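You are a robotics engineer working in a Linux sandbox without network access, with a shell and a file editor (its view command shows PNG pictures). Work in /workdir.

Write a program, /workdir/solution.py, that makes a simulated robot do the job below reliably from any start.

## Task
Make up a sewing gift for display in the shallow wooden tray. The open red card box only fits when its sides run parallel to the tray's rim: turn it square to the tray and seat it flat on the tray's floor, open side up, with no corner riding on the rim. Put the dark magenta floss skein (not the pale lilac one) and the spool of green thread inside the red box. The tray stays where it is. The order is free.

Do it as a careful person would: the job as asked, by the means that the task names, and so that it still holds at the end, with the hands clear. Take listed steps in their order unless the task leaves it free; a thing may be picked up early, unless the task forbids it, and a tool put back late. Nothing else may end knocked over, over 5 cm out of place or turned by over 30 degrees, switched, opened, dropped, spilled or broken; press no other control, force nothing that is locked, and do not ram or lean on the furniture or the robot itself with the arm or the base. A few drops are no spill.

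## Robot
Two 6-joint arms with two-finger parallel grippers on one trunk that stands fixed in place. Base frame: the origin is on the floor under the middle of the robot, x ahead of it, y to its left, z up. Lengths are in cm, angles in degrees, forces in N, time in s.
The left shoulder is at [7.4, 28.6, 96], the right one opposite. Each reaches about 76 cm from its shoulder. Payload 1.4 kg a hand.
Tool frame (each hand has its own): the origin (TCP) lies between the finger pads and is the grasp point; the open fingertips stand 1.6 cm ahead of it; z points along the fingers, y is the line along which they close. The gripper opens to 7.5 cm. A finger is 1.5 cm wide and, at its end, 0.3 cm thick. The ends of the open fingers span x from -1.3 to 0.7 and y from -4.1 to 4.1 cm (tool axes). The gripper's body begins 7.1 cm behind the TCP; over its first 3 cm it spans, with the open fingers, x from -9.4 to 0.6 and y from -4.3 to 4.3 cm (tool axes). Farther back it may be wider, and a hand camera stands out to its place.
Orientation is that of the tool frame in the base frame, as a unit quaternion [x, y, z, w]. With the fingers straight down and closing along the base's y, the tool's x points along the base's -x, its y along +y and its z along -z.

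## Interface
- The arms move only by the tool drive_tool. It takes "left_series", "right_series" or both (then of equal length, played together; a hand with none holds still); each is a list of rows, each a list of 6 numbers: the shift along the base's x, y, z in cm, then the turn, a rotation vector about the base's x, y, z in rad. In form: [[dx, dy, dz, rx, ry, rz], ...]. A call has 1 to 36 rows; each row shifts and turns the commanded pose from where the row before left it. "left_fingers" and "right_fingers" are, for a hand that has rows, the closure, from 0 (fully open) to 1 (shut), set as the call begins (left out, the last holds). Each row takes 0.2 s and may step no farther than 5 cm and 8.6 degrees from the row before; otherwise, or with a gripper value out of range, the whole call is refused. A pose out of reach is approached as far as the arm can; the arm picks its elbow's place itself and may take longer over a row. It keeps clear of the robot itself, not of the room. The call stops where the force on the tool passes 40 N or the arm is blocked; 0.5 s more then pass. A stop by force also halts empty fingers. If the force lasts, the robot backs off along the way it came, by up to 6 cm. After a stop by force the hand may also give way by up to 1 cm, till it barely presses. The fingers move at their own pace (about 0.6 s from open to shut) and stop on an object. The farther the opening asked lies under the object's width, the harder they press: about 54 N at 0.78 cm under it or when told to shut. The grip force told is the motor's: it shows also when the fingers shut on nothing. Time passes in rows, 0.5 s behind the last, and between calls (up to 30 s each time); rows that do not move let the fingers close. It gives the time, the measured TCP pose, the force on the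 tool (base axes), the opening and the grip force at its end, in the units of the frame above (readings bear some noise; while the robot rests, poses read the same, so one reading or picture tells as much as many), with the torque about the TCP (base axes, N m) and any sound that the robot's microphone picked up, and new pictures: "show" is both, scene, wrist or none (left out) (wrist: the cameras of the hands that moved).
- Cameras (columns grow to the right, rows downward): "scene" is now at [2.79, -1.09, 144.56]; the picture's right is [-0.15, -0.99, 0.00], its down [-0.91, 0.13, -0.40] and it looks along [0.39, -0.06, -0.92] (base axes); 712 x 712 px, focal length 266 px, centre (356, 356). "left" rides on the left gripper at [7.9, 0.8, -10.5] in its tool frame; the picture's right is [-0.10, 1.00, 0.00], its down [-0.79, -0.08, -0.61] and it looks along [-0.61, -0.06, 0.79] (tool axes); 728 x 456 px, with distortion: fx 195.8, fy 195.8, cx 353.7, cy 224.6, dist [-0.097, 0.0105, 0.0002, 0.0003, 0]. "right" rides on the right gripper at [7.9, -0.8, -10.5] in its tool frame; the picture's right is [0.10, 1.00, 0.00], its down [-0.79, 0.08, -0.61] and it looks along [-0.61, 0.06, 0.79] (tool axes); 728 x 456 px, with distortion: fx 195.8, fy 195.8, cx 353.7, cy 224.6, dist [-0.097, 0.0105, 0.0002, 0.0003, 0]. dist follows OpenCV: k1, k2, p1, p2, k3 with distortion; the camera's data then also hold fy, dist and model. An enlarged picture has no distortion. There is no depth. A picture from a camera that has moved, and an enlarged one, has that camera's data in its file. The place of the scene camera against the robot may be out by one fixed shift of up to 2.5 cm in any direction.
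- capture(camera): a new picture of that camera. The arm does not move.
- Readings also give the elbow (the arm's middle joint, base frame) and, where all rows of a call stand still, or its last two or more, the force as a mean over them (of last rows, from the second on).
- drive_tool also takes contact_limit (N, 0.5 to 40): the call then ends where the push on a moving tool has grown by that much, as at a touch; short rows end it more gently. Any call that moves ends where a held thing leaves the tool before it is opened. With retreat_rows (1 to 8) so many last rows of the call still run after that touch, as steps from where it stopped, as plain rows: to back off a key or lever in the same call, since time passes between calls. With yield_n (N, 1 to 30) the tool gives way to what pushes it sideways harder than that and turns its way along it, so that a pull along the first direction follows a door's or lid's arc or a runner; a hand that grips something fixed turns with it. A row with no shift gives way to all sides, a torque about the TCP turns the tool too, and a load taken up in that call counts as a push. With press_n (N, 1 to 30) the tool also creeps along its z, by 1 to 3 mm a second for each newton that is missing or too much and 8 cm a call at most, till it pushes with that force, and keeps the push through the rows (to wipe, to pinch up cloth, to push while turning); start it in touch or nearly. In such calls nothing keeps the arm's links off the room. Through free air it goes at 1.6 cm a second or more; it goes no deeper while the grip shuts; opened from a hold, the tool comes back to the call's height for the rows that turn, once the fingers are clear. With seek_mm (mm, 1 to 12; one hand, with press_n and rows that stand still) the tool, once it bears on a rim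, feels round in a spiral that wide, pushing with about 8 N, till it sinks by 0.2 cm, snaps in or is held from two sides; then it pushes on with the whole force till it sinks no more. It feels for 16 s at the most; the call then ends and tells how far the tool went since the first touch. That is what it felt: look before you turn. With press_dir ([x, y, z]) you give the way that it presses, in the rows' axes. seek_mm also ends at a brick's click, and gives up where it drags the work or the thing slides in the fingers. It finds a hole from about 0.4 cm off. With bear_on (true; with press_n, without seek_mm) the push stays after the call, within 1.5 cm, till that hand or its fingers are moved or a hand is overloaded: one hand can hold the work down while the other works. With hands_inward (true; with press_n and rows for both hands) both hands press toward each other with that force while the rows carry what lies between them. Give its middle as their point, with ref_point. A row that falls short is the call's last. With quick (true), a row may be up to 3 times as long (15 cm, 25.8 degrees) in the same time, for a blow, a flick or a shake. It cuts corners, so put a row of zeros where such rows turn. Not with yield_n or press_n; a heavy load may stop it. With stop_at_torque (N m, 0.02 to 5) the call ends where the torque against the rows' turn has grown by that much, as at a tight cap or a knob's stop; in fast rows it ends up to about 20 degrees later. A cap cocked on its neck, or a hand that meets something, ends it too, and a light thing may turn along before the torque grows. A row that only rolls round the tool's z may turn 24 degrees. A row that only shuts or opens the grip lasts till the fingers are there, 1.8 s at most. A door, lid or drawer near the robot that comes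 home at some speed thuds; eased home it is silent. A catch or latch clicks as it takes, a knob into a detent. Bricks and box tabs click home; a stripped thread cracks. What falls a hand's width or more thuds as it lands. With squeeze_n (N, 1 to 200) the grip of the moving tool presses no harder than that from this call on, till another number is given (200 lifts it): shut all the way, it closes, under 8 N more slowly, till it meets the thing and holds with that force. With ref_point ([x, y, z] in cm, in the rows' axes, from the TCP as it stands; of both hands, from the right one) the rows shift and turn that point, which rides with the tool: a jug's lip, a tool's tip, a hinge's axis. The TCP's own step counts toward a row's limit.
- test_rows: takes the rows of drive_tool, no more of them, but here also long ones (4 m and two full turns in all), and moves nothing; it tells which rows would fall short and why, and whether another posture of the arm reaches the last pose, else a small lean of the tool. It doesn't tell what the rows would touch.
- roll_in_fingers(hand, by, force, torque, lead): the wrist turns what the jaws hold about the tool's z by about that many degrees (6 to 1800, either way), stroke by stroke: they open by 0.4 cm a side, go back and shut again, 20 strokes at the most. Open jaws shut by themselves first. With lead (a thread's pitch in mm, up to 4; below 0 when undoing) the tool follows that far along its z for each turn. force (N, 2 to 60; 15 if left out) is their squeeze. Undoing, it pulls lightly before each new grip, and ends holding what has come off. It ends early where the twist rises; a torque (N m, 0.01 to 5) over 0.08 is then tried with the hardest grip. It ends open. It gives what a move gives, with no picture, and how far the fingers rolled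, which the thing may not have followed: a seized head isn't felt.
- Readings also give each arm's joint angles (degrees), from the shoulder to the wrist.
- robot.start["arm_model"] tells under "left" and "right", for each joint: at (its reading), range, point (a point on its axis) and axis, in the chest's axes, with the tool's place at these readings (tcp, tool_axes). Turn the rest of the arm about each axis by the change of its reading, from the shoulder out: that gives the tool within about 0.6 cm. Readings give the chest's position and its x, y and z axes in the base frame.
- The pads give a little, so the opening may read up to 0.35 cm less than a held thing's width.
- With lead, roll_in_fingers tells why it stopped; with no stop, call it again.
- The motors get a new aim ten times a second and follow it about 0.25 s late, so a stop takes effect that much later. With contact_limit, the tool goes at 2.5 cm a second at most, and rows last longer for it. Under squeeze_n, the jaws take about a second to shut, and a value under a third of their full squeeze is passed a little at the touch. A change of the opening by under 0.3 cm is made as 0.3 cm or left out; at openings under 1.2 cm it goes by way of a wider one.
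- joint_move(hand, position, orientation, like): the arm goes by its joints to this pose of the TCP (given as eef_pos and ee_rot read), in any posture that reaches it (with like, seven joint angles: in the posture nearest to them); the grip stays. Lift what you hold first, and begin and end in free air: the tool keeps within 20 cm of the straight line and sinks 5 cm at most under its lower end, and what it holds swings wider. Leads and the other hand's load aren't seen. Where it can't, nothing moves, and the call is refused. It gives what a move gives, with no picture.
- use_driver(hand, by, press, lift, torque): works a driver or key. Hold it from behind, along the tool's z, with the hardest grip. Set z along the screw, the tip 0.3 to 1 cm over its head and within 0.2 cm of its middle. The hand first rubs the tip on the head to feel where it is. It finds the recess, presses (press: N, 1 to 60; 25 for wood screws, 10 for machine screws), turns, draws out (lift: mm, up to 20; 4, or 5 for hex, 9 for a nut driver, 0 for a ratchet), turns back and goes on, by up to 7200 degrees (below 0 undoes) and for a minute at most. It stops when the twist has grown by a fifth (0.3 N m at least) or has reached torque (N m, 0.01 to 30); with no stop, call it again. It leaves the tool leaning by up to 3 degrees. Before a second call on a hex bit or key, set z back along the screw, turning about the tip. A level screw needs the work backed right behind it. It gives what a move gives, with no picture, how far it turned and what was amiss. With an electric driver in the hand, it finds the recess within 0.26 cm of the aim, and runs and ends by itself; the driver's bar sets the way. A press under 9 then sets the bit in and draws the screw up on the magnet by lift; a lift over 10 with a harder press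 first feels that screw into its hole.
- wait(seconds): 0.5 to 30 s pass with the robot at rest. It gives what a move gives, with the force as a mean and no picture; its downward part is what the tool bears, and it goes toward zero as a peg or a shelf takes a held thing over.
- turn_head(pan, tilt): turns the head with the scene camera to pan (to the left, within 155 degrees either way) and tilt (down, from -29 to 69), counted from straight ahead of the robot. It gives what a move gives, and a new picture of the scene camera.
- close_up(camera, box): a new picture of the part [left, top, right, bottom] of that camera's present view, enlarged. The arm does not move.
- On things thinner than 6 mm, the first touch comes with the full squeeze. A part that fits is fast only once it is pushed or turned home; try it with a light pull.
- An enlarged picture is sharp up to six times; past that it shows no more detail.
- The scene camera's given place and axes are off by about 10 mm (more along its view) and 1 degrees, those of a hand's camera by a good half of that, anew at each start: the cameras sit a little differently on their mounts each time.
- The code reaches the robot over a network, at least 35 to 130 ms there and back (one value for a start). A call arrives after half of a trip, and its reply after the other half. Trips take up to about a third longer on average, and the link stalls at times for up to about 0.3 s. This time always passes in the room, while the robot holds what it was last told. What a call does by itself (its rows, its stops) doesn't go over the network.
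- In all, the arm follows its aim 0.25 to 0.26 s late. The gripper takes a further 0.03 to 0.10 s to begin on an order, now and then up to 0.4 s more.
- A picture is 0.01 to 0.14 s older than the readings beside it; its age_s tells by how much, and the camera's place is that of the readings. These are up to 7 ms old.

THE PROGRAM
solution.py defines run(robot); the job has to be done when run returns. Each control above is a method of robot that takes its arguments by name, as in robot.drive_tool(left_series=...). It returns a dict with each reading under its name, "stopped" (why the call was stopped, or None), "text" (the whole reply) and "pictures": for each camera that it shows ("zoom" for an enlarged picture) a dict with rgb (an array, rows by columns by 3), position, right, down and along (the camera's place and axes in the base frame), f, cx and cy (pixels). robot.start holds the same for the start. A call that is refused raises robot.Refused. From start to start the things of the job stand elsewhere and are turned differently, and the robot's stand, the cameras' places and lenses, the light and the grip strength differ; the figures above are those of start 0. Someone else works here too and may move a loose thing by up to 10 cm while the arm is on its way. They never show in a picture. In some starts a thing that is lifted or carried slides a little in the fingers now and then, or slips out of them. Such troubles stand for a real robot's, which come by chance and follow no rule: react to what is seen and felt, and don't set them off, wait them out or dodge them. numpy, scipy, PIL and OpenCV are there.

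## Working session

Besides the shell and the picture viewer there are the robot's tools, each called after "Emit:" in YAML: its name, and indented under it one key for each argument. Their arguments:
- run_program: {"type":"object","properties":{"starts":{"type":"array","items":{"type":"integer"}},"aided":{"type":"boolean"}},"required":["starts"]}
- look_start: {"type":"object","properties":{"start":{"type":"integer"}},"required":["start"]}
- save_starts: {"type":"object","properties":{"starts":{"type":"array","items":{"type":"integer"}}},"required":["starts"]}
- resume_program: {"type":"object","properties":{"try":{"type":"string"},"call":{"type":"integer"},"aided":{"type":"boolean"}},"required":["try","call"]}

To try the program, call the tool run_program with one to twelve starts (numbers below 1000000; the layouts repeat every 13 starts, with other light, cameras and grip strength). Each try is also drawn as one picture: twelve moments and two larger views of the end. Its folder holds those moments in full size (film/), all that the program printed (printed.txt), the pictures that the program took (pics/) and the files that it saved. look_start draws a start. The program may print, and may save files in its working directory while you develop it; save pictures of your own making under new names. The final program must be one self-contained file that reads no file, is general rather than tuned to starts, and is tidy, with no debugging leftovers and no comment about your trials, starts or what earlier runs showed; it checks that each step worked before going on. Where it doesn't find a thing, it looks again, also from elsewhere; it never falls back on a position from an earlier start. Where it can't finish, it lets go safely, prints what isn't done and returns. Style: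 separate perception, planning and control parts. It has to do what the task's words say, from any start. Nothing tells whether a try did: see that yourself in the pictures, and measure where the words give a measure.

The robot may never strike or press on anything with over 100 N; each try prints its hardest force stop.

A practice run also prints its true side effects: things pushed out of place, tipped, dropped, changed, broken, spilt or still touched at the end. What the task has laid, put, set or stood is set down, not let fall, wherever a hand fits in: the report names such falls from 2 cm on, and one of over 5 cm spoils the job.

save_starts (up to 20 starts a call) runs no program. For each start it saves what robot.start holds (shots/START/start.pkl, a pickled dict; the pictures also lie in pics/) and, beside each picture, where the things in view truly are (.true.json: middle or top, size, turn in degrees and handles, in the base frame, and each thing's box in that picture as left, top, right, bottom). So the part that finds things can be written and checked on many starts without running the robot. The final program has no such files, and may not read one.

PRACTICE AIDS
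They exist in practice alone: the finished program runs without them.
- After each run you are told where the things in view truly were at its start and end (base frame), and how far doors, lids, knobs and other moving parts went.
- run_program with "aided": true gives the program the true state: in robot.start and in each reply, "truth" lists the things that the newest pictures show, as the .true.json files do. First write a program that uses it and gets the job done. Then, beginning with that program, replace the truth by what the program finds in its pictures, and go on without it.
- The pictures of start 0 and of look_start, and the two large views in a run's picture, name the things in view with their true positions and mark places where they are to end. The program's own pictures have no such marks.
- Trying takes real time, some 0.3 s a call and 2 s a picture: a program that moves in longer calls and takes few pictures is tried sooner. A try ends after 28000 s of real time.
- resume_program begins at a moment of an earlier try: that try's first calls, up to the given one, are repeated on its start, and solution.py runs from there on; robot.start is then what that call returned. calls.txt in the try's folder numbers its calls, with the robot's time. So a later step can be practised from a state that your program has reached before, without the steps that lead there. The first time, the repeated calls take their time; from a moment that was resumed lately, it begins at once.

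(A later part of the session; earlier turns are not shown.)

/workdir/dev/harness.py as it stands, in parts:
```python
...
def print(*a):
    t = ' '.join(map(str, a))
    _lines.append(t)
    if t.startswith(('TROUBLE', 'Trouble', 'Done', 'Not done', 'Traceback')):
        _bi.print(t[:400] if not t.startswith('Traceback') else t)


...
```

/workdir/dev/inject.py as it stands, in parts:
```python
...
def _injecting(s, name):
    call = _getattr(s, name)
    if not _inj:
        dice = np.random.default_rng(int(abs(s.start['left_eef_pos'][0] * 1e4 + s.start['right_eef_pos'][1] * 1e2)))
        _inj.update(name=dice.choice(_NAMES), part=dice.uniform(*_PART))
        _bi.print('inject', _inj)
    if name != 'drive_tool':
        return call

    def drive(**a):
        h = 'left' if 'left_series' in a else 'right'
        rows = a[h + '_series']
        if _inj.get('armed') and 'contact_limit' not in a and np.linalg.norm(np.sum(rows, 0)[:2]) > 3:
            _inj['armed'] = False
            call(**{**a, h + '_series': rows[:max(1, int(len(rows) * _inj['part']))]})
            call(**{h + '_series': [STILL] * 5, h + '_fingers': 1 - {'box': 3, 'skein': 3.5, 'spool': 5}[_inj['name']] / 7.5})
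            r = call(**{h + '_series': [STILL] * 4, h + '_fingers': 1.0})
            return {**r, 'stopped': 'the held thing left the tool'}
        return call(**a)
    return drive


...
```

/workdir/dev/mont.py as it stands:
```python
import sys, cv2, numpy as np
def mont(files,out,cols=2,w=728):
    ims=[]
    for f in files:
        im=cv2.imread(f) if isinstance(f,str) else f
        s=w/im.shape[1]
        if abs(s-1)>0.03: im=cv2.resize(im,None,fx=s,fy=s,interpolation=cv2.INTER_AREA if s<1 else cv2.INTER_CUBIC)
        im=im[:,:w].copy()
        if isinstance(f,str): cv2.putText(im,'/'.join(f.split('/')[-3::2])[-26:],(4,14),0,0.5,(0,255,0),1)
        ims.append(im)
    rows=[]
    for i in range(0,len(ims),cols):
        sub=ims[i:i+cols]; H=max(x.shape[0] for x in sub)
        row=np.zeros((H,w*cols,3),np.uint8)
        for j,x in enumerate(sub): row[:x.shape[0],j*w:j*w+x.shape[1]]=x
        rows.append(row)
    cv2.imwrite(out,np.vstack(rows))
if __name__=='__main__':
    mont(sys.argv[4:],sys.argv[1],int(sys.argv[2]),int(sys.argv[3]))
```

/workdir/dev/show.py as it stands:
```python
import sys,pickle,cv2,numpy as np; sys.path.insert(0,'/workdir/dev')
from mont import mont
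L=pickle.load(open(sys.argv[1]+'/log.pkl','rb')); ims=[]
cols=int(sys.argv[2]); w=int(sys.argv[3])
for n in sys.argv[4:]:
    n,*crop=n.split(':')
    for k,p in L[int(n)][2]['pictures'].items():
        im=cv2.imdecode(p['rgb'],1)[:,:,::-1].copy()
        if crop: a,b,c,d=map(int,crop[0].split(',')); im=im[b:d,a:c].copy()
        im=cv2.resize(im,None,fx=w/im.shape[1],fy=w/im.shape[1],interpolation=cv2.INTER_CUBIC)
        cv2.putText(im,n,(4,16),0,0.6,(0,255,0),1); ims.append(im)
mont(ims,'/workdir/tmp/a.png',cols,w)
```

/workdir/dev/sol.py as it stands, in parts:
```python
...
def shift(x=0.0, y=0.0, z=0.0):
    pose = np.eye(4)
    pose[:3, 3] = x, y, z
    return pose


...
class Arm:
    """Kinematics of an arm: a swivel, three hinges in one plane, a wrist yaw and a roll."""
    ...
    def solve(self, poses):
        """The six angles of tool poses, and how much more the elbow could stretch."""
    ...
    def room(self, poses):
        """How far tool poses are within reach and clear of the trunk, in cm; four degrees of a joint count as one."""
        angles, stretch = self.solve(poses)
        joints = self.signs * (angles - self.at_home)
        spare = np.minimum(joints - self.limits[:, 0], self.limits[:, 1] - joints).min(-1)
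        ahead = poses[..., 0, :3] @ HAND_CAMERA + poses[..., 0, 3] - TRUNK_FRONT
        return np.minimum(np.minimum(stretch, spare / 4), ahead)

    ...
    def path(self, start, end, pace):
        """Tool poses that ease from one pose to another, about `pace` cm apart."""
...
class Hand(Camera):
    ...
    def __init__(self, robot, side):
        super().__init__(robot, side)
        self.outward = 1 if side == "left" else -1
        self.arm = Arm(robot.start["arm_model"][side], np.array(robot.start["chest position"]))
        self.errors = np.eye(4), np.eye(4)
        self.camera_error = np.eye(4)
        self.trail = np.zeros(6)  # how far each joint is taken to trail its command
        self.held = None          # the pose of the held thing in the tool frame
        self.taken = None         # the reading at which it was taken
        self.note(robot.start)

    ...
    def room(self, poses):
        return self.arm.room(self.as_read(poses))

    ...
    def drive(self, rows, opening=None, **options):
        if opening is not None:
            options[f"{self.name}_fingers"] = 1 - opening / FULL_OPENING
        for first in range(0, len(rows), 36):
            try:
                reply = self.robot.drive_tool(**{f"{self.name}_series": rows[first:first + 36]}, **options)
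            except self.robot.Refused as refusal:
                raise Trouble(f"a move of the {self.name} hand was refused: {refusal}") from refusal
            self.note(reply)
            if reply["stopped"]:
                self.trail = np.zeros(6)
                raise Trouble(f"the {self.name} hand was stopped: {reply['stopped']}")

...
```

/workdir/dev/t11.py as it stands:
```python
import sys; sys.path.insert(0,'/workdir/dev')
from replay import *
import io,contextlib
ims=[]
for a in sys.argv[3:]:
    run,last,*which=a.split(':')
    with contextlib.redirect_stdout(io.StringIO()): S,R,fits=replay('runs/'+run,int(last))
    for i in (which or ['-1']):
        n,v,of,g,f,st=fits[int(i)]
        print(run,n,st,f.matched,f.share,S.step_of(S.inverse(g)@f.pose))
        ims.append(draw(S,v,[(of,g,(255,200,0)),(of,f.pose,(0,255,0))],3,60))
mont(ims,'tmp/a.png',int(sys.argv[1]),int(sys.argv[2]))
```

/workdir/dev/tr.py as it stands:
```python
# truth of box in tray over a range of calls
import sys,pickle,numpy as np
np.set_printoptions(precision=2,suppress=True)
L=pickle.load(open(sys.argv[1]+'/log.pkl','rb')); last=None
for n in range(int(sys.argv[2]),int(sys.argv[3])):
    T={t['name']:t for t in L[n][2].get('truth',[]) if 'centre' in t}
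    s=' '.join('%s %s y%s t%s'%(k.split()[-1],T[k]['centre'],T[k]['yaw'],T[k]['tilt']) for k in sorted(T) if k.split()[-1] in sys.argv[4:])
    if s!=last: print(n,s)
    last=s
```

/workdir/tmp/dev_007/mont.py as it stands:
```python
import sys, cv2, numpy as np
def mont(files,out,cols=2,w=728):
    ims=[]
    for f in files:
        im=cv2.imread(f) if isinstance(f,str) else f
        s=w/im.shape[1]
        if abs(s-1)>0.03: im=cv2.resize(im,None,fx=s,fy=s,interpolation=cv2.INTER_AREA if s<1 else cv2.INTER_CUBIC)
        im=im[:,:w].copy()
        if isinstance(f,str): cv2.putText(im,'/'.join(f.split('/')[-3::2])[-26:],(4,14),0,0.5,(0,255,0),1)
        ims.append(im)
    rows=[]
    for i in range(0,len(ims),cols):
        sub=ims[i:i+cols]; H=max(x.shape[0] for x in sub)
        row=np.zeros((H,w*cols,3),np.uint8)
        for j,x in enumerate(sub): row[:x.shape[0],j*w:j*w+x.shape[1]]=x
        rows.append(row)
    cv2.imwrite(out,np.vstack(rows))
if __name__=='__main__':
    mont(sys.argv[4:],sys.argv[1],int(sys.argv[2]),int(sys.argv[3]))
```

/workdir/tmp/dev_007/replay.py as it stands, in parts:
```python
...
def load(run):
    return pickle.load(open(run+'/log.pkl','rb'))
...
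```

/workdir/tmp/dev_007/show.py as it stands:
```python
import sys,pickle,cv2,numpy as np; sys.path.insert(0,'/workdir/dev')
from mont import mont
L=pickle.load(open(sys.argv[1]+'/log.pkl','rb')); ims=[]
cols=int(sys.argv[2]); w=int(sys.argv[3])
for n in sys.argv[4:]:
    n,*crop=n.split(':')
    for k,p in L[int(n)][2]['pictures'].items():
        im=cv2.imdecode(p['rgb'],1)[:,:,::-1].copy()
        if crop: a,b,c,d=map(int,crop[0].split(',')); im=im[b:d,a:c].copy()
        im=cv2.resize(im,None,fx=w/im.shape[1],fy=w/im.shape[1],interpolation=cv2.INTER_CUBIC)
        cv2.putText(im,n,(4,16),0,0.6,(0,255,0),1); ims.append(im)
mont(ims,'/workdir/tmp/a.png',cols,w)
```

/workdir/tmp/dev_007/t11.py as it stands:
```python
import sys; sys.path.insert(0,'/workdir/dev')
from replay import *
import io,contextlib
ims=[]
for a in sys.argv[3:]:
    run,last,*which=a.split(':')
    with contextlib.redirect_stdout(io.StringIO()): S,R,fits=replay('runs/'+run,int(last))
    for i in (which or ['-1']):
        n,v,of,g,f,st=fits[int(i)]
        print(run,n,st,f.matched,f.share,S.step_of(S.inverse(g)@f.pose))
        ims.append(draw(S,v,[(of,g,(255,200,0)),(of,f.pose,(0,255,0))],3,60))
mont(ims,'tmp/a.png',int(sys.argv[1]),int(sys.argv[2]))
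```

```bash
cd /workdir; python3 dev/audit.py 013 | cut -c1-1200; awk '/Trouble with the skein: the left hand was stopped: the held/{f=1} f' runs/013_start66/trace.txt | head -90 | cut -c1-230
```

```text
013_start64 maxF 12 #48 Trouble with the box: the right hand was stopped: the held thing left the tool. Looking again.
013_start65 maxF 13 #59 Trouble with the box: the right hand was stopped: the held thing left the tool. Looking again.
013_start66 maxF 12 #99 Trouble with the skein: the left hand was stopped: the held thing left the tool. Looking again. | #106 Trouble with the skein: the left hand's camera does not show the box. Looking again. | #127   floss tray moved [4.3 1.6 0. ] y-78.0 t0 | #127 Trouble with the skein: the left hand was stopped: stopped in row 1 (left hand): the held thing left the tool; the commanded pose is now the measured one. Looking again. | #193 Trouble with the spool: the right hand does not get where it should. Looking again.
013_start67 maxF 9 #50 Trouble with the box: the right hand was stopped: the held thing left the tool. Looking again.
013_start68 maxF 15 #51 Trouble with the box: the right hand was stopped: the held thing left the tool. Looking again.
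013_start69 maxF 10 #55 Trouble with the box: the right hand was stopped: the held thing left the tool. Looking again.
013_start70 maxF 11 #128 Trouble with the spool: the right hand was stopped: the held thing left the tool. Looking again.
013_start71 maxF 11 #35   red gift box moved [-2.2  4.9  0. ] y-74.0 t0 | #38 Trouble with the box: the box does not show where it was. Looking again. | #118 Trouble with the skein: the left hand was stopped: the held thing left the tool. Looking again.
013_start72 maxF 10 #94 Trouble with the skein: the left hand was stopped: the held thing left the tool. Looking again. | #130   magenta floss skein moved [-0.5 -0.4 -0.2] y173.0 t1
Trouble with the skein: the left hand was stopped: the held thing left the tool. Looking again.
      #100 capture scene
      #101 close_up scene
      #102 close_up scene
scene 77.60 tray[43.05  9.37 77.6   0.    0.   68.4 ] box[42.78  9.87 78.05  0.04 -0.1  68.55] skein[43.44 17.44 81.6   0.    0.   20.15] spool[ 46.04 -19.82  77.57  -0.31  -0.35  -0.  ] ['skein', 'spool']
plan skein left 1.3 [ -0.44   0.     1.35  -0.   160.     0.  ]
      #103 t182 l d[ 11.75 -28.87  -0.53] r[12.5 17.8  9.6] -> [41.75 14.16 98.11] F[-7.8  3.9 -4.6] w7.48 
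      #104 capture left
      #105 close_up left
      #106 t186 l d[-11.75  28.84  -0.11] r[-12.2 -17.9  -9.2] -> [29.87 42.98 98.52] F[-1.  -2.6 -1.9] w7.48 
Trouble with the skein: the left hand's camera does not show the box. Looking again.
      #107 capture scene
      #108 close_up scene
      #109 close_up scene
scene 77.60 tray[43.05  9.37 77.6   0.    0.   68.38] box[42.78  9.87 78.05  0.03 -0.11 68.54] skein[43.48 17.44 81.6   0.    0.   20.02] spool[ 46.03 -19.83  77.58  -0.38  -0.3   -0.  ] ['skein', 'spool']
plan skein left 1.2 [ -0.44  -0.     1.35  -0.   160.     0.  ]
      #110 t192 l d[ 11.67 -29.01  -0.64] r[12.7 18.6  9.4] -> [41.65 14.24 98.1 ] F[-5.3  3.5 -3. ] w7.48 
      #111 capture left
      #112 close_up left
errors left [-1.73 -2.24  1.23] [-0.71 -3.33 -1.34] cam [ 0.75  0.12 -1.39]
plan skein left 1.2 [ -0.44  -0.     1.35  -0.   160.     0.  ]
      #113 t197 l d[ 3.14  5.29 -8.38] r[ 1.6 -3.6 49.6] -> [44.74 19.31 89.75] F[-1.7  0.4  1.6] w3.77 
      #114 capture left
      #115 t200 l d[-0.48  0.07 -4.03] r[ 0.8 -0.3 -0.1] -> [44.5  19.44 85.81] F[0.5 0.1 1.9] w3.77 
      #116 t201 l d[-0.24 -0.06 -0.09] r[-0.   0.4 -0.2] -> [44.29 19.43 85.7 ] F[ 2.1 -1.4 -0.6] w3.77 
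      #117 capture left
      #118 t203 l d[-0.24 -0.35 -1.98] r[-0.1 -0.  -0.5] -> [44.02 19.02 83.67] F[ 0.1 -0.1  2. ] w3.77 
      #119 capture left
      #120 t205 l d[-0.01  0.09 -1.25] r[-0.  -0.1 -0.2] -> [44.02 19.13 82.47] F[-0.1 -0.5  1.2] w3.77 
      #121 t207 l d[-0.01 -0.02 -0.5 ] r[-0.  -0.  -0.3] -> [43.99 19.09 81.96] F[-0.7 -0.2  1.6] w3.77 
      #122 t208 l d[ 0.02  0.02 -0.5 ] r[ 0.   0.1 -0.1] -> [44.07 19.17 81.47] F[ 0.  -0.4  2.1] w3.77 
      #123 t210 l d[-0.06 -0.06 -0.5 ] r[-0.1  0.2 -0.1] -> [44.03 19.05 80.9 ] F[-0.1  0.5  1. ] w3.77 
      #124 t212 l d[-0.02  0.06 -0.5 ] r[ 0.  -0.1  0.2] -> [44.06 19.22 80.41] F[-0.3  0.3  1.4] w3.77 
      #125 t214 l d[0. 0. 0.] r[0. 0. 0.] -> [43.94 19.32 80.35] F[-0.2  0.7 -0.1] w0.29 stopped in row 1 (left hand): the held thing left the tool; the commanded pose is now the measured one
      #126 t217 l d[0.   0.   8.02] r[ 0. -0.  0.] -> [43.9  19.35 88.  ] F[-0.3 -0.1 -2.1] w0.23 
      #127 t222 l d[-13.9   23.65  10.  ] r[ -5.6 -17.1 -57.8] -> [30.   42.84 98.55] F[-3.  -4.4 -2.7] w7.51 
Trouble with the skein: the left hand was stopped: stopped in row 1 (left hand): the held thing left the tool; the commanded pose is now the measured one. Looking again.
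      #128 capture scene
      #129 close_up scene
      #130 close_up scene
scene 77.60 tray[ 47.65  10.81  77.6    0.     0.   -78.34] box[ 47.44  11.14  78.08   0.04   0.08 -76.73] skein[40.73 22.03 77.6   0.    0.   29.95] spool[ 46.03 -19.82  77.58  -0.39  -0.28  -0.  ] ['skein', 'spool']
plan skein left 0.6 [  1.06  -0.     1.35  -0.   160.     0.  ]
      #131 t228 l d[ 14.35 -27.27   0.16] r[10.2 15.3 13.7] -> [44.36 15.93 98.93] F[-4.2  2.2 -2.9] w7.51 
      #132 capture left
      #133 close_up left
errors left [-1.66 -2.33  1.36] [-0.88 -3.06 -1.24] cam [ 0.75  0.12 -1.39]
plan skein left 0.6 [  1.06  -0.     1.35  -0.   160.     0.  ]
      #134 t233 l d[ -1.05   8.96 -13.34] r[ 1.8 -0.1 55.2] -> [43.43 24.67 86.76] F[ 0.2 -1.1  1.5] w3.89 
      #135 capture left
      #136 t236 l d[-1.   -0.27 -5.17] r[-0.3  1.2 -0.5] -> [42.47 24.41 81.43] F[-1.1  0.5  1.9] w3.89 
      #137 capture left
      #138 t238 l d[-0.17 -0.27 -1.84] r[ 0.3 -0.3 -0.7] -> [42.39 24.23 79.54] F[0.3 0.2 1.5] w3.89 
      #139 capture left
      #140 t240 l d[-0.12 -0.13 -1.25] r[-0.   0.1 -0.4] -> [42.3  24.06 78.33] F[ 2.4 -0.5  1.3] w3.89 
      #141 t242 l d[-0.03  0.04 -0.5 ] r[ 0.1  0.2 -0.2] -> [42.09 24.13 77.75] F[-1.   0.3  0.8] w3.89 
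      #142 t244 l d[ 0.18 -0.03 -0.5 ] r[-0.2 -0.5  0.2] -> [42.3  24.17 77.47] F[ 1.6 -0.9  4.4] w3.92 
      #143 t245 l d[-0.03 -0.07 -0.5 ] r[0.  0.1 0. ] -> [42.27 24.07 77.46] F[1.3 0.  7.3] w3.92 
   relax [ 0.03  1.06  0.2  -1.45 -0.07 -0.19] touch_down
      #144 t247 l d[-0.1   0.03  0.5 ] r[ 0.1  0.1 -0.1] -> [42.26 24.03 77.49] F[1.8 0.  1.5] w3.89 
      #145 t250 l d[0. 0. 0.] r[0. 0. 0.] -> [42.23 24.06 77.47] F[-1.7 -0.1  1.7] w0.49 
      #146 t254 l d[0.  0.  5.7] r[0. 0. 0.] -> [42.41 23.99 83.12] F[ 0.8 -0.4 -2.2] w0.41 
      #147 capture left
   held skein [   0.99    0.06    1.06    3.35 -159.82   -1.23] at [40.23 21.45 83.15 -0.11 -0.46 25.62]
      #148 t257 l d[  6.98 -10.03   0.05] r[ 2.6  0.4 38.4] -> [49.33 14.18 83.22] F[-5.4  3.2 -0.9] w0.41 
      #149 capture left
   held skein [   0.97   -0.01    1.06    4.46 -159.79   -1.43] at [47.76 11.76 83.21 -0.68  0.15 63.56]
      #150 t259 l d[-0.31 -0.64 -0.77] r[ 0.8  0.2 -0.1] -> [49.2  13.38 82.6 ] F[-3.6  2.2 -0.1] w0.41 
      #151 t260 l d[-0.18  0.16 -0.15] r[ 0.3  0.3 -0.1] -> [49.   13.55 82.44] F[ 2.9 -1.7  0.6] w0.41 
      #152 capture left
   held skein [   1.     -0.01    1.05    4.46 -159.79   -1.43] at [47.51 11.05 82.35  0.33  0.52 63.79]
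      #153 t263 l d[-0.08  0.09 -2.32] r[ 0.1 -0.5 -0.3] -> [48.87 13.66 79.97] F[ 2.2 -0.8  0.7] w0.38 
      #154 t264 l d[ 0.05 -0.02 -0.95] r[-0.5 -0.2 -0. ] -> [48.98 13.71 79.22] F[-0.4 -0.5  1. ] w0.38 
      #155 t266 l d[-0.06 -0.07 -0.5 ] r[-0.   0.2 -0.2] -> [48.93 13.58 78.55] F[-0.8  0.9  1.2] w0.38 
      #156 t268 l d[-0.01  0.06 -0.5 ] r[-0.2 -0.1  0.1] -> [48.97 13.73 78.26] F[ 2.5 -1.   4.1] w0.38 
      #157 t270 l d[-0.05 -0.09 -0.5 ] r[ 0.   0.1 -0.1] -> [48.91 13.55 78.24] F[-1.4  0.9  3.7] w0.38 
   relax [ 0.02  0.67  0.44 -0.9  -0.24 -0.02] touch_down
      #158 t271 l d[0.07 0.02 0.54] r[ 0.1 -0.2 -0. ] -> [48.91 13.55 78.27] F[0.5 0.9 1.9] w0.38 
      #159 t273 l d[0. 0. 0.] r[0. 0. 0.] -> [48.89 13.54 78.26] F[-0.2  0.5  1.3] w2.58 
      #160 t277 l d[ 0.   0.  10.1] r[ 0. -0.  0.] -> [48.92 13.45 87.93] F[-0.3  1.  -2. ] w2.58 
      #161 t283 l d[-18.92  29.55  10.07] r[  -0.2  -14.  -105.9] -> [30.07 42.97 98.77] F[-0.8 -3.9 -2.5] w7.51 
      #162 capture scene
      #163 close_up scene
      #164 close_up scene
scene 77.60 tray[ 47.61  10.78  77.6    0.     0.   -78.34] box[ 47.4   11.1   78.13   0.01   0.07 -76.75] skein[  48.18   12.04   77.6    -0.     -0.   -117.3 ] spool[ 46.04 -19.83  77.58  -0.36  -0.3    0.  ] ['spool']
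plan spool right 2.3 [ -0.55  -0.55   2.39 -56.13 135.51  17.7 ]
      #165 t290 r d[11.71 49.52  1.33] r[-3.1  1.2  6.6] -> [ 41.56   6.38 100.07] F[-4.  -5.6 -3.5] w7.48 
      #166 capture right
      #167 close_up right
errors right [-1.28 -2.35  0.79] [-0.24  1.27  2.4 ] cam [ 0.85 -0.18 -1.65]
plan spool right 2.2 [ -0.55  -0.55   2.39 -56.13 135.51  17.7 ]
```

View /workdir/runs/013_start66/film.png

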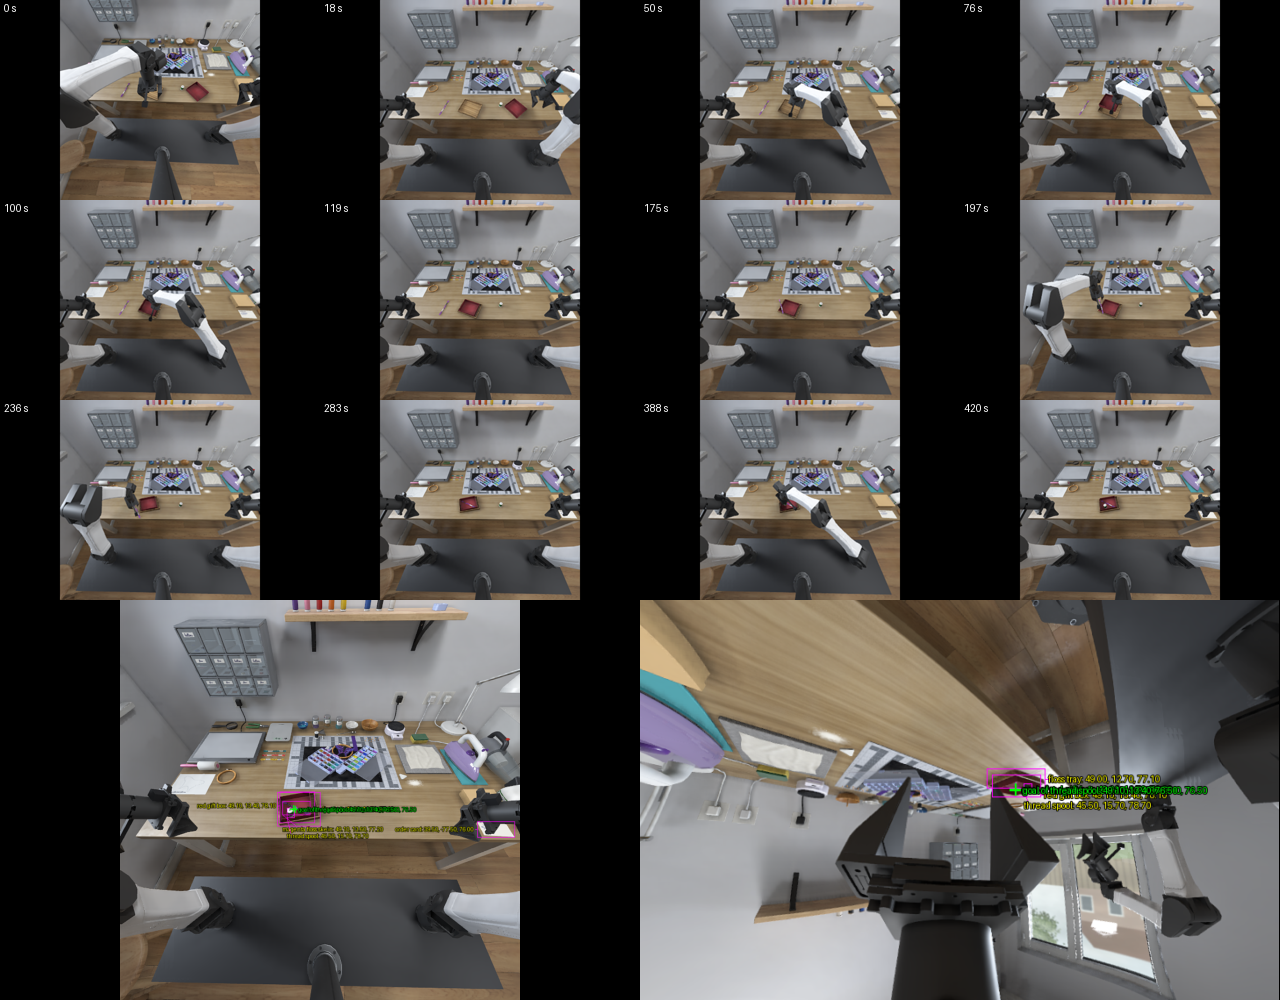

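```bash
cd /workdir; python3 dev/show.py runs/013_start66 3 560 101 105 112 114 117 119; python3 dev/tr.py runs/013_start66 98 130 box tray skein
```

```text
98 tray [44.4, 11.2, 77.1] y-111.0 t0 skein [44.7, 19.5, 80.3] y47.0 t62 box [44.2, 11.7, 78.1] y69.0 t0 box [75.1, -9.9, 77.3] y137.0 t0 skein [85.0, 32.0, 76.3] y-90.0 t0
99 tray [44.4, 11.2, 77.1] y-111.0 t0 skein [44.7, 19.5, 80.3] y47.0 t62 box [44.2, 11.7, 78.1] y69.0 t0
113 tray [44.4, 11.2, 77.1] y-111.0 t0 skein [44.7, 19.5, 80.3] y47.0 t62 box [44.2, 11.7, 78.1] y69.0 t0 skein [85.0, 32.0, 76.3] y-90.0 t0
114 tray [44.4, 11.2, 77.1] y-111.0 t0 skein [44.7, 19.5, 80.3] y47.0 t62 box [44.2, 11.7, 78.1] y69.0 t0 box [75.1, -9.9, 77.3] y137.0 t0 skein [85.0, 32.0, 76.3] y-90.0 t0
125 tray [49.0, 12.7, 77.1] y-79.0 t0 skein [44.7, 19.6, 80.1] y27.0 t86 box [49.0, 12.6, 78.1] y104.0 t0 box [75.1, -9.9, 77.3] y137.0 t0 skein [85.0, 32.0, 76.3] y-90.0 t0
126 tray [49.0, 12.7, 77.1] y-78.0 t0 skein [44.6, 19.6, 87.8] y24.0 t88 box [49.0, 12.9, 85.3] y106.0 t4 box [75.1, -9.9, 77.3] y137.0 t0 skein [85.0, 32.0, 76.3] y-90.0 t0
127 tray [49.0, 12.7, 77.1] y-78.0 t0 skein [41.8, 23.7, 76.7] y75.0 t1 box [48.9, 13.0, 78.1] y104.0 t0
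```

View /workdir/tmp/a.png

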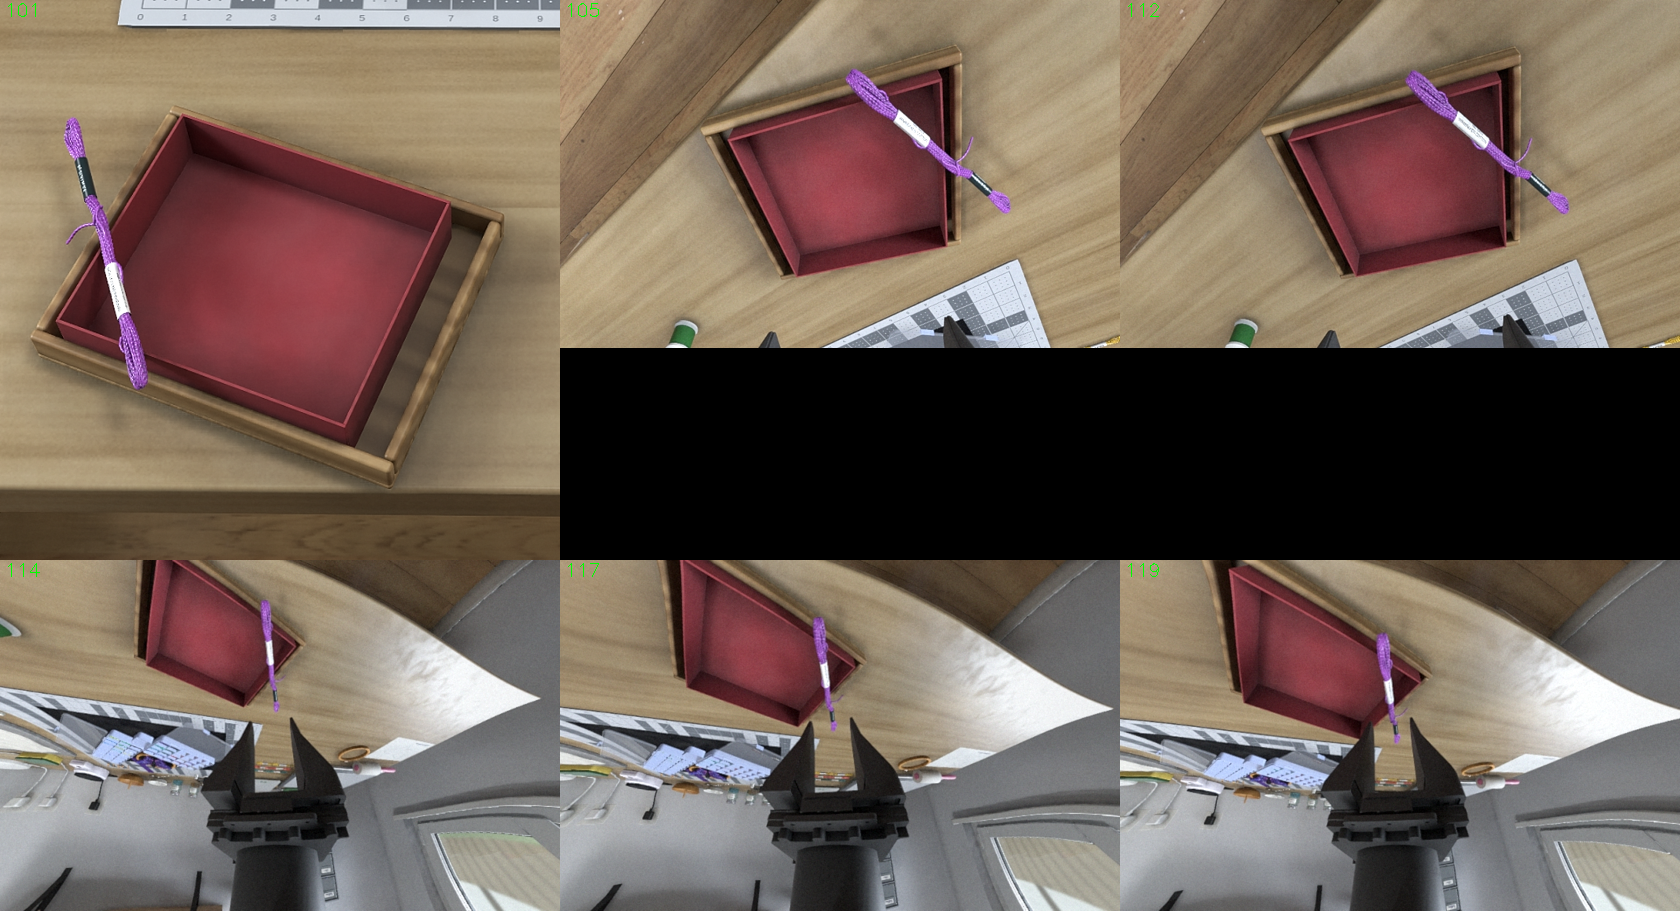

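```bash
cd /workdir; awk '/#167 /{f=1} f' runs/013_start66/trace.txt | head -42 | cut -c1-200; python3 dev/tr.py runs/013_start66 166 200 box spool; python3 dev/t11.py 2 800 013_start66:105:-1 013_start66:112:-1
```

```text
      #167 close_up right
errors right [-1.28 -2.35  0.79] [-0.24  1.27  2.4 ] cam [ 0.85 -0.18 -1.65]
plan spool right 2.2 [ -0.55  -0.55   2.39 -56.13 135.51  17.7 ]
      #168 t295 r d[  5.19 -24.39 -12.89] r[ 2.5 -3.9  0.1] -> [ 46.99 -17.89  88.44] F[0.  0.7 1.8] w5.97 
      #169 capture right
      #170 t299 r d[ 0.35 -0.67 -5.51] r[-0.1 -0.   0.1] -> [ 47.33 -18.69  82.84] F[0.6 0.9 2. ] w5.97 
      #171 capture right
      #172 t302 r d[ 0.14  0.4  -4.  ] r[ 0.4 -0.6  0.1] -> [ 47.52 -18.27  78.73] F[ 1.  -0.6  0.9] w5.97 
      #173 capture right
      #174 t304 r d[-0.22  0.13  0.31] r[ 0.1 -0.2 -0.2] -> [ 47.4  -18.13  79.09] F[ 3.8  0.  -2.5] w5.97 
      #175 t305 r d[-0.1  -0.01 -0.05] r[0.1 0.8 0. ] -> [ 47.2  -18.19  78.93] F[-4.7 -0.1  1. ] w5.97 
      #176 t309 r d[0. 0. 0.] r[0. 0. 0.] -> [ 47.28 -18.15  78.95] F[-1.6  0.7  0.8] w2.61 
      #177 t313 r d[0.   0.   5.59] r[-0.  0. -0.] -> [ 47.21 -18.22  84.45] F[ 0.2  0.1 -2.6] w2.61 
      #178 capture right
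   held spool [   0.45    0.09    2.46   58.64 -140.94  -13.39] at [ 46.65 -19.72  83.     6.46  -4.84   0.02]
      #179 t319 r d[-2.31 33.94  0.18] r[-5.7  5.2 -1.4] -> [45.09 15.69 84.91] F[-3.9 -4.4  1.5] w2.61 
      #180 capture right
   held spool [   0.45    0.06    2.48   58.26 -141.36  -15.33] at [44.63 13.6  83.09 -1.56 -0.86 -1.35]
      #181 t320 r d[-0.44  0.27 -0.61] r[ 1.6  0.9 -0.4] -> [45.06 15.7  84.93] F[-1.1 -1.   0.4] w2.61 
      #182 t322 r d[-0.41  0.26 -0.63] r[ 1.6  0.9 -0.4] -> [44.33 15.44 82.62] F[ 6.1  7.5 -0.7] w2.61 
      #183 t323 r d[0.32 0.52 1.68] r[ 1.8 -1.  -0. ] -> [45.16 16.34 86.12] F[-3.3 -3.6 -0.4] w2.61 
   relax [ 0.1  -6.61 15.14 -9.16  1.82  1.11] place
      #184 t325 r d[ 0.55 -0.18  0.59] r[-1.4 -0.9 -0.1] -> [45.41 16.21 86.73] F[-0.3 -0.3  0.4] w2.61 
   still holds True
      #185 t326 r d[0. 0. 0.] r[-0. -0. -0.] -> [45.42 16.21 86.73] F[-0.6 -0.9  0.4] w2.61 
      #186 t332 r d[  1.86 -34.36   0.  ] r[ 3.1 -4.4  2.2] -> [ 47.65 -18.22  85.69] F[ 4.1  1.8 -1.5] w2.61 
      #187 t336 r d[-0.37  0.07 -6.04] r[ 1.3 -0.5  0.1] -> [ 47.1  -18.21  79.53] F[0.4 1.  2.2] w2.61 
      #188 t337 r d[ 0.18  0.06 -0.5 ] r[ 0.2 -0.3 -0.1] -> [ 47.29 -18.13  78.91] F[-0.7 -0.5  1.7] w2.61 
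      #189 t339 r d[-0.01 -0.02 -0.5 ] r[-0.   0.  -0.3] -> [ 47.27 -18.08  78.82] F[-2.8 -0.4  5. ] w2.61 
   relax [-0.01  0.4   0.02 -0.83 -0.3   0.4 ] touch_down
      #190 t341 r d[-0.14  0.02  0.13] r[-0.   0.2  0.4] -> [ 47.3  -17.97  78.82] F[ 0.8 -0.6  1.3] w2.61 
      #191 t343 r d[0. 0. 0.] r[0. 0. 0.] -> [ 47.29 -18.01  78.79] F[-0.6  0.   1. ] w4.21 
      #192 t346 r d[ 0.   -0.   10.23] r[-0.  0. -0.] -> [ 47.34 -18.03  88.88] F[ 1.2 -0.1 -3. ] w4.21 
      #193 t349 r d[-17.34 -24.97   9.12] r[-0.1  3.  -6.5] -> [ 29.86 -42.92  98.33] F[-2.1  2.7 -2.5] w7.51 
Trouble with the spool: the right hand does not get where it should. Looking again.
      #194 capture scene
      #195 close_up scene
      #196 close_up scene
scene 77.60 tray[ 47.64  10.79  77.6    0.     0.   -78.35] box[ 47.43  11.12  78.1    0.02   0.08 -76.73] skein[  48.18   12.05   77.6    -0.     -0.   -117.21] spool[ 45.94 -19.58  77.58  -0.36  -0.
plan spool right 2.3 [ -0.55  -0.55   2.39 -56.13 135.51  17.7 ]
      #197 t356 r d[11.52 49.65  1.44] r[-3.7  2.3  6.3] -> [ 41.46   6.42 100.06] F[-4.7 -5.  -3.2] w7.51 
      #198 capture right
166 box [48.9, 13.0, 78.1] y104.0 t0 box [75.1, -9.9, 77.3] y137.0 t0 spool [47.8, -17.9, 78.1] y27.0 t0
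176 box [48.9, 13.0, 78.1] y104.0 t0 box [75.1, -9.9, 77.3] y137.0 t0 spool [47.7, -17.7, 78.2] y27.0 t0
177 box [48.9, 13.0, 78.1] y104.0 t0 box [75.1, -9.9, 77.3] y137.0 t0 spool [47.5, -17.8, 83.6] y27.0 t0
179 box [48.9, 13.0, 78.1] y104.0 t0 box [75.1, -9.9, 77.3] y137.0 t0 spool [45.8, 15.2, 83.6] y23.0 t8
182 box [48.9, 13.0, 78.1] y104.0 t0 box [75.1, -9.9, 77.3] y137.0 t0 spool [45.1, 15.0, 81.2] y23.0 t9
183 box [48.9, 13.0, 78.1] y104.0 t0 box [75.1, -9.9, 77.3] y137.0 t0 spool [45.9, 16.1, 84.8] y23.0 t5
184 box [48.9, 13.0, 78.1] y104.0 t0 box [75.1, -9.9, 77.3] y137.0 t0 spool [46.0, 15.9, 85.4] y23.0 t5
186 box [48.9, 13.0, 78.1] y104.0 t0 box [75.1, -9.9, 77.3] y137.0 t0 spool [48.0, -17.8, 84.9] y21.0 t2
187 box [48.9, 13.0, 78.1] y104.0 t0 box [75.1, -9.9, 77.3] y137.0 t0 spool [47.4, -17.8, 78.9] y22.0 t3
188 box [48.9, 13.0, 78.1] y104.0 t0 box [75.1, -9.9, 77.3] y137.0 t0 spool [47.6, -17.7, 78.3] y22.0 t4
189 box [48.9, 13.0, 78.1] y104.0 t0 box [75.1, -9.9, 77.3] y137.0 t0 spool [47.6, -17.7, 78.2] y22.0 t3
190 box [48.9, 13.0, 78.1] y104.0 t0 box [75.1, -9.9, 77.3] y137.0 t0 spool [47.6, -17.7, 78.2] y21.0 t3
191 box [48.9, 13.0, 78.1] y104.0 t0 box [75.1, -9.9, 77.3] y137.0 t0 spool [47.7, -17.7, 78.1] y22.0 t0
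193 box [48.9, 13.0, 78.1] y104.0 t0 spool [47.7, -17.7, 78.1] y22.0 t0
197 box [48.9, 13.0, 78.1] y104.0 t0 box [75.1, -9.9, 77.3] y137.0 t0 spool [47.7, -17.7, 78.1] y22.0 t0
013_start66 76 ['fit_box', 'settle_box', 'take_bearings'] 85 0.794392523364486 [-0.32  0.72  1.26  4.83 -0.26  0.1 ]
013_start66 76 ['fit_box', 'settle_box', 'take_bearings'] 85 0.794392523364486 [-0.32  0.72  1.26  4.83 -0.26  0.1 ]
```

View /workdir/tmp/a.png

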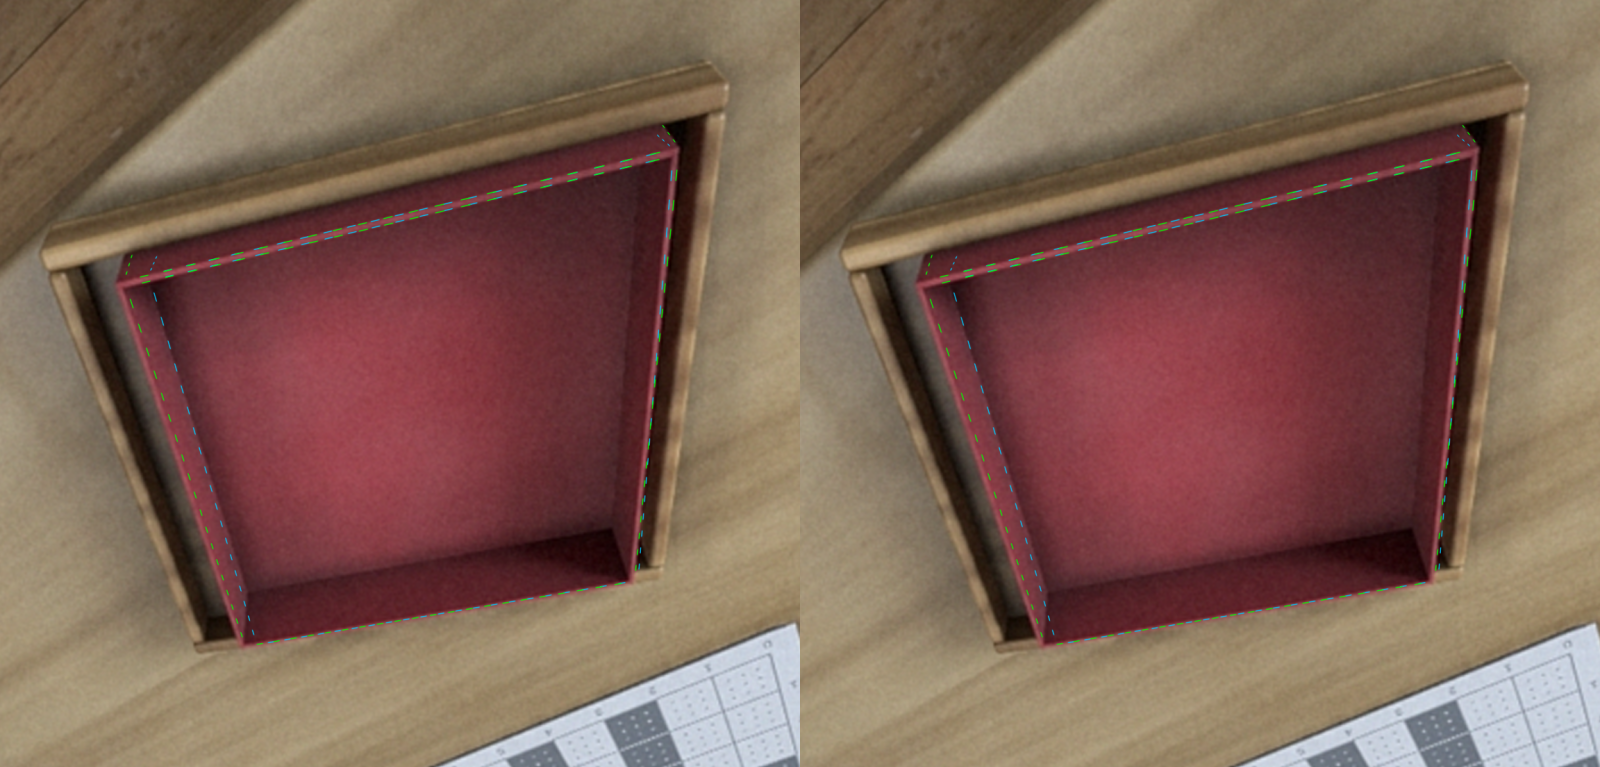

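```bash
cd /workdir; cat dev/replay.py; cat > tmp/q.py <<'EOF'
import sys,pickle,numpy as np
sys.path.insert(0,'dev')
np.set_printoptions(precision=2,suppress=True,linewidth=200)
import sol as S
L=pickle.load(open('runs/013_start66/log.pkl','rb'))
st=L[0][2]
arm=S.Arm(st['arm_model']['right'],np.array(st['chest position']))
for n in range(179,187):
    name,a,r=L[n]
    if name!='drive_tool': continue
    rows=np.array(a['right_series']); 
    p=S.shift(*r['right_eef_pos']); p[:3,:3]=S.Rotation.from_quat(r['right_ee_rot']).as_matrix()
    print(n,len(rows),'lead',rows[0,:3],np.degrees(rows[0,3:]),'joints',r['right_joint angles'],'solve',arm.solve(p)[0],'stretch',arm.solve(p)[1], 'room',arm.room(p))
    print('   ',r['text'][:300].replace('\n',' | '))
EOF
python3 tmp/q.py
```

```text
"""Offline replay: python3 dev/replay.py runs/X last_call [cols width fit_index...]"""
import os; os.environ['OMP_NUM_THREADS']='1'
import sys,pickle,cv2,numpy as np,importlib,inspect
sys.path.insert(0,'/workdir/dev')
from mont import mont
from viz import draw
np.set_printoptions(precision=2,suppress=True,linewidth=200)
class Stop(BaseException): pass
def load(run):
    return pickle.load(open(run+'/log.pkl','rb'))
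def dec(r):
    r=dict(r); r['pictures']={k:{**p,'rgb':cv2.imdecode(p['rgb'],1)} for k,p in r['pictures'].items()}; return r
class Replay:
    class Refused(Exception): pass
    def __init__(s,L,last): s.L,s.n,s.last=L,0,last; s.start=dec(L[0][2])
    def __getattr__(s,name):
        def call(**a):
            s.n+=1
            if s.n>s.last or s.n>=len(s.L): raise Stop('end')
            if s.L[s.n][0]!=name: raise Stop('diverged at %d: %s vs %s'%(s.n,name,s.L[s.n][0]))
            return dec(s.L[s.n][2])
        return call
def replay(run,last,S=None,quiet=False):
    S=S or importlib.import_module('sol'); R=Replay(load(run),last); fits=[]
    orig=S.fit_outline
    def fo(view,of,guess,doubt,search=None):
        f=orig(view,of,guess,doubt,search)
        st=[x.function for x in inspect.stack()[1:4]]
        import copy
        v=copy.copy(view); v.pose=view.pose.copy()
        fits.append((R.n,v,of,guess,f,st))
        if not quiet: print('  fit',len(fits)-1,'#%d'%R.n,'<'.join(st),f.matched,round(f.share,2),S.step_of(S.inverse(guess)@f.pose))
        return f
    S.fit_outline=fo
    try: S.run(R)
    except Stop as e: print(e)
    S.fit_outline=orig
    return S,R,fits
def show(S,fits,idx,cols,w,crop=40):
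    ims=[]
    for i in idx:
        n,v,of,g,f,st=fits[i]
        ims.append(draw(S,v,[(of,g,(255,200,0)),(of,f.pose,(0,255,0))],3,crop))
    mont(ims,'/workdir/tmp/a.png',cols,w)
if __name__=='__main__':
    S,R,fits=replay(sys.argv[1],int(sys.argv[2]))
    if len(sys.argv)>3: show(S,fits,[int(i) for i in sys.argv[5:]],int(sys.argv[3]),int(sys.argv[4]))
179 25 lead [-0.29  0.01 -1.02] [-0.74  1.28 -0.01] joints [50.6, 74.8, 0.0, 17.4, 58.5, 94.8, 3.3] solve [ 50.55 -14.19   1.6   73.28  -4.84   3.26] stretch 0.005002747001121577 room 0.005002747001121577
    clock: 318.8 | left_eef_pos: [30.15, 43.06, 98.86] | left_ee_rot: [0.326, 0.898, -0.106, 0.274] | left_contact_force: [-1.3, -1.9, -0.7] | left_torque: [0.04, 0.02, 0.05] | left_gripper_width: 7.51 | left_grip_force: 0.0 | left_joint angles: [-40.3, -4.1, 0.0, 107.6, 70.7, 56.3, -78.5] | left_elbow: [6.11, 30.09, 1
181 4 lead [0.37 0.7  1.29] [ 1.19 -0.35  0.27] joints [50.6, 75.0, 0.0, 17.0, 58.7, 94.8, 3.3] solve [ 50.58 -14.6    2.38  72.91  -4.86   3.29] stretch 0.011103150957048058 room 0.011103150957048058
    clock: 320.1 | left_eef_pos: [30.15, 43.06, 98.87] | left_ee_rot: [0.326, 0.898, -0.106, 0.274] | left_contact_force: [-1.0, -1.9, -1.4] | left_torque: [0.06, -0.01, 0.07] | left_gripper_width: 7.51 | left_grip_force: 0.0 | left_joint angles: [-40.3, -4.1, 0.0, 107.6, 70.7, 56.3, -78.5] | left_elbow: [6.11, 30.09, 
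182 4 lead [0. 0. 0.] [ 0. -0. -0.] joints [50.6, 70.5, 0.0, 30.7, 50.9, 93.9, 4.3] solve [ 50.62 -19.49  17.04  64.54  -3.88   4.3 ] stretch 0.5697448571806873 room 0.5697448571806873
    clock: 321.5 | left_eef_pos: [30.16, 43.06, 98.87] | left_ee_rot: [0.326, 0.898, -0.106, 0.274] | left_contact_force: [-1.3, -2.8, -0.9] | left_torque: [0.06, 0.02, 0.05] | left_gripper_width: 7.51 | left_grip_force: 0.1 | left_joint angles: [-40.3, -4.1, 0.0, 107.6, 70.7, 56.3, -78.5] | left_elbow: [6.11, 30.09, 1
183 5 lead [ 0.25 -0.09  0.25] [ 0.2  -0.16 -0.24] joints [50.4, 69.6, 0.0, 25.9, 52.6, 93.6, 4.7] solve [ 50.47 -20.57  12.5   66.13  -3.7    4.77] stretch 0.3066878999082405 room 0.3066878999082405
    clock: 323.2 | left_eef_pos: [30.16, 43.07, 98.87] | left_ee_rot: [0.326, 0.898, -0.105, 0.275] | left_contact_force: [-1.2, -2.2, -1.4] | left_torque: [0.02, 0.04, 0.04] | left_gripper_width: 7.51 | left_grip_force: 0.1 | left_joint angles: [-40.3, -4.1, 0.0, 107.6, 70.7, 56.3, -78.5] | left_elbow: [6.11, 30.09, 1
184 5 lead [ 0.18 -0.06  0.2 ] [-0.47 -0.3  -0.03] joints [50.4, 73.6, 0.0, 16.4, 58.3, 94.2, 4.5] solve [ 50.39 -15.89   1.62  72.53  -4.29   4.53] stretch 0.005158198052448881 room 0.005158198052448881
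    clock: 324.7 | left_eef_pos: [30.16, 43.07, 98.88] | left_ee_rot: [0.326, 0.898, -0.105, 0.275] | left_contact_force: [-1.6, -1.6, -1.3] | left_torque: [0.04, 0.02, 0.01] | left_gripper_width: 7.51 | left_grip_force: 0.1 | left_joint angles: [-40.3, -4.1, 0.0, 107.6, 70.7, 56.3, -78.5] | left_elbow: [6.11, 30.09, 1
185 4 lead [-0.01 -0.01 -0.02] [-0.02  0.01 -0.  ] joints [50.4, 73.6, 0.0, 16.4, 58.2, 94.2, 4.5] solve [ 50.38 -15.1    0.    73.36  -4.29   4.52] stretch -0.000935060349171124 room -0.000935060349171124
    clock: 326.1 | left_eef_pos: [30.16, 43.07, 98.88] | left_ee_rot: [0.326, 0.898, -0.105, 0.275] | left_contact_force: [-0.9, -1.2, -2.1] | left_mean force: [-0.73, -1.61, -1.16] | left_torque: [0.04, 0.03, 0.05] | left_gripper_width: 7.51 | left_grip_force: 0.1 | left_joint angles: [-40.3, -4.1, 0.0, 107.5, 70.7, 5
186 25 lead [ 0.11  0.05 -0.19] [-0.3   0.05  0.23] joints [12.0, 21.8, 0.0, 111.8, 14.3, 72.7, -30.0] solve [ 12.04 -68.19  98.    28.05  17.3  -30.04] stretch 17.747624012040838 room 14.192928426306153
    clock: 331.7 | left_eef_pos: [30.15, 43.09, 98.88] | left_ee_rot: [0.326, 0.898, -0.105, 0.275] | left_contact_force: [-0.5, -1.7, 0.0] | left_torque: [0.03, 0.0, 0.03] | left_gripper_width: 7.51 | left_grip_force: 0.0 | left_joint angles: [-40.3, -4.1, 0.0, 107.5, 70.7, 56.3, -78.5] | left_elbow: [6.11, 30.09, 122
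```

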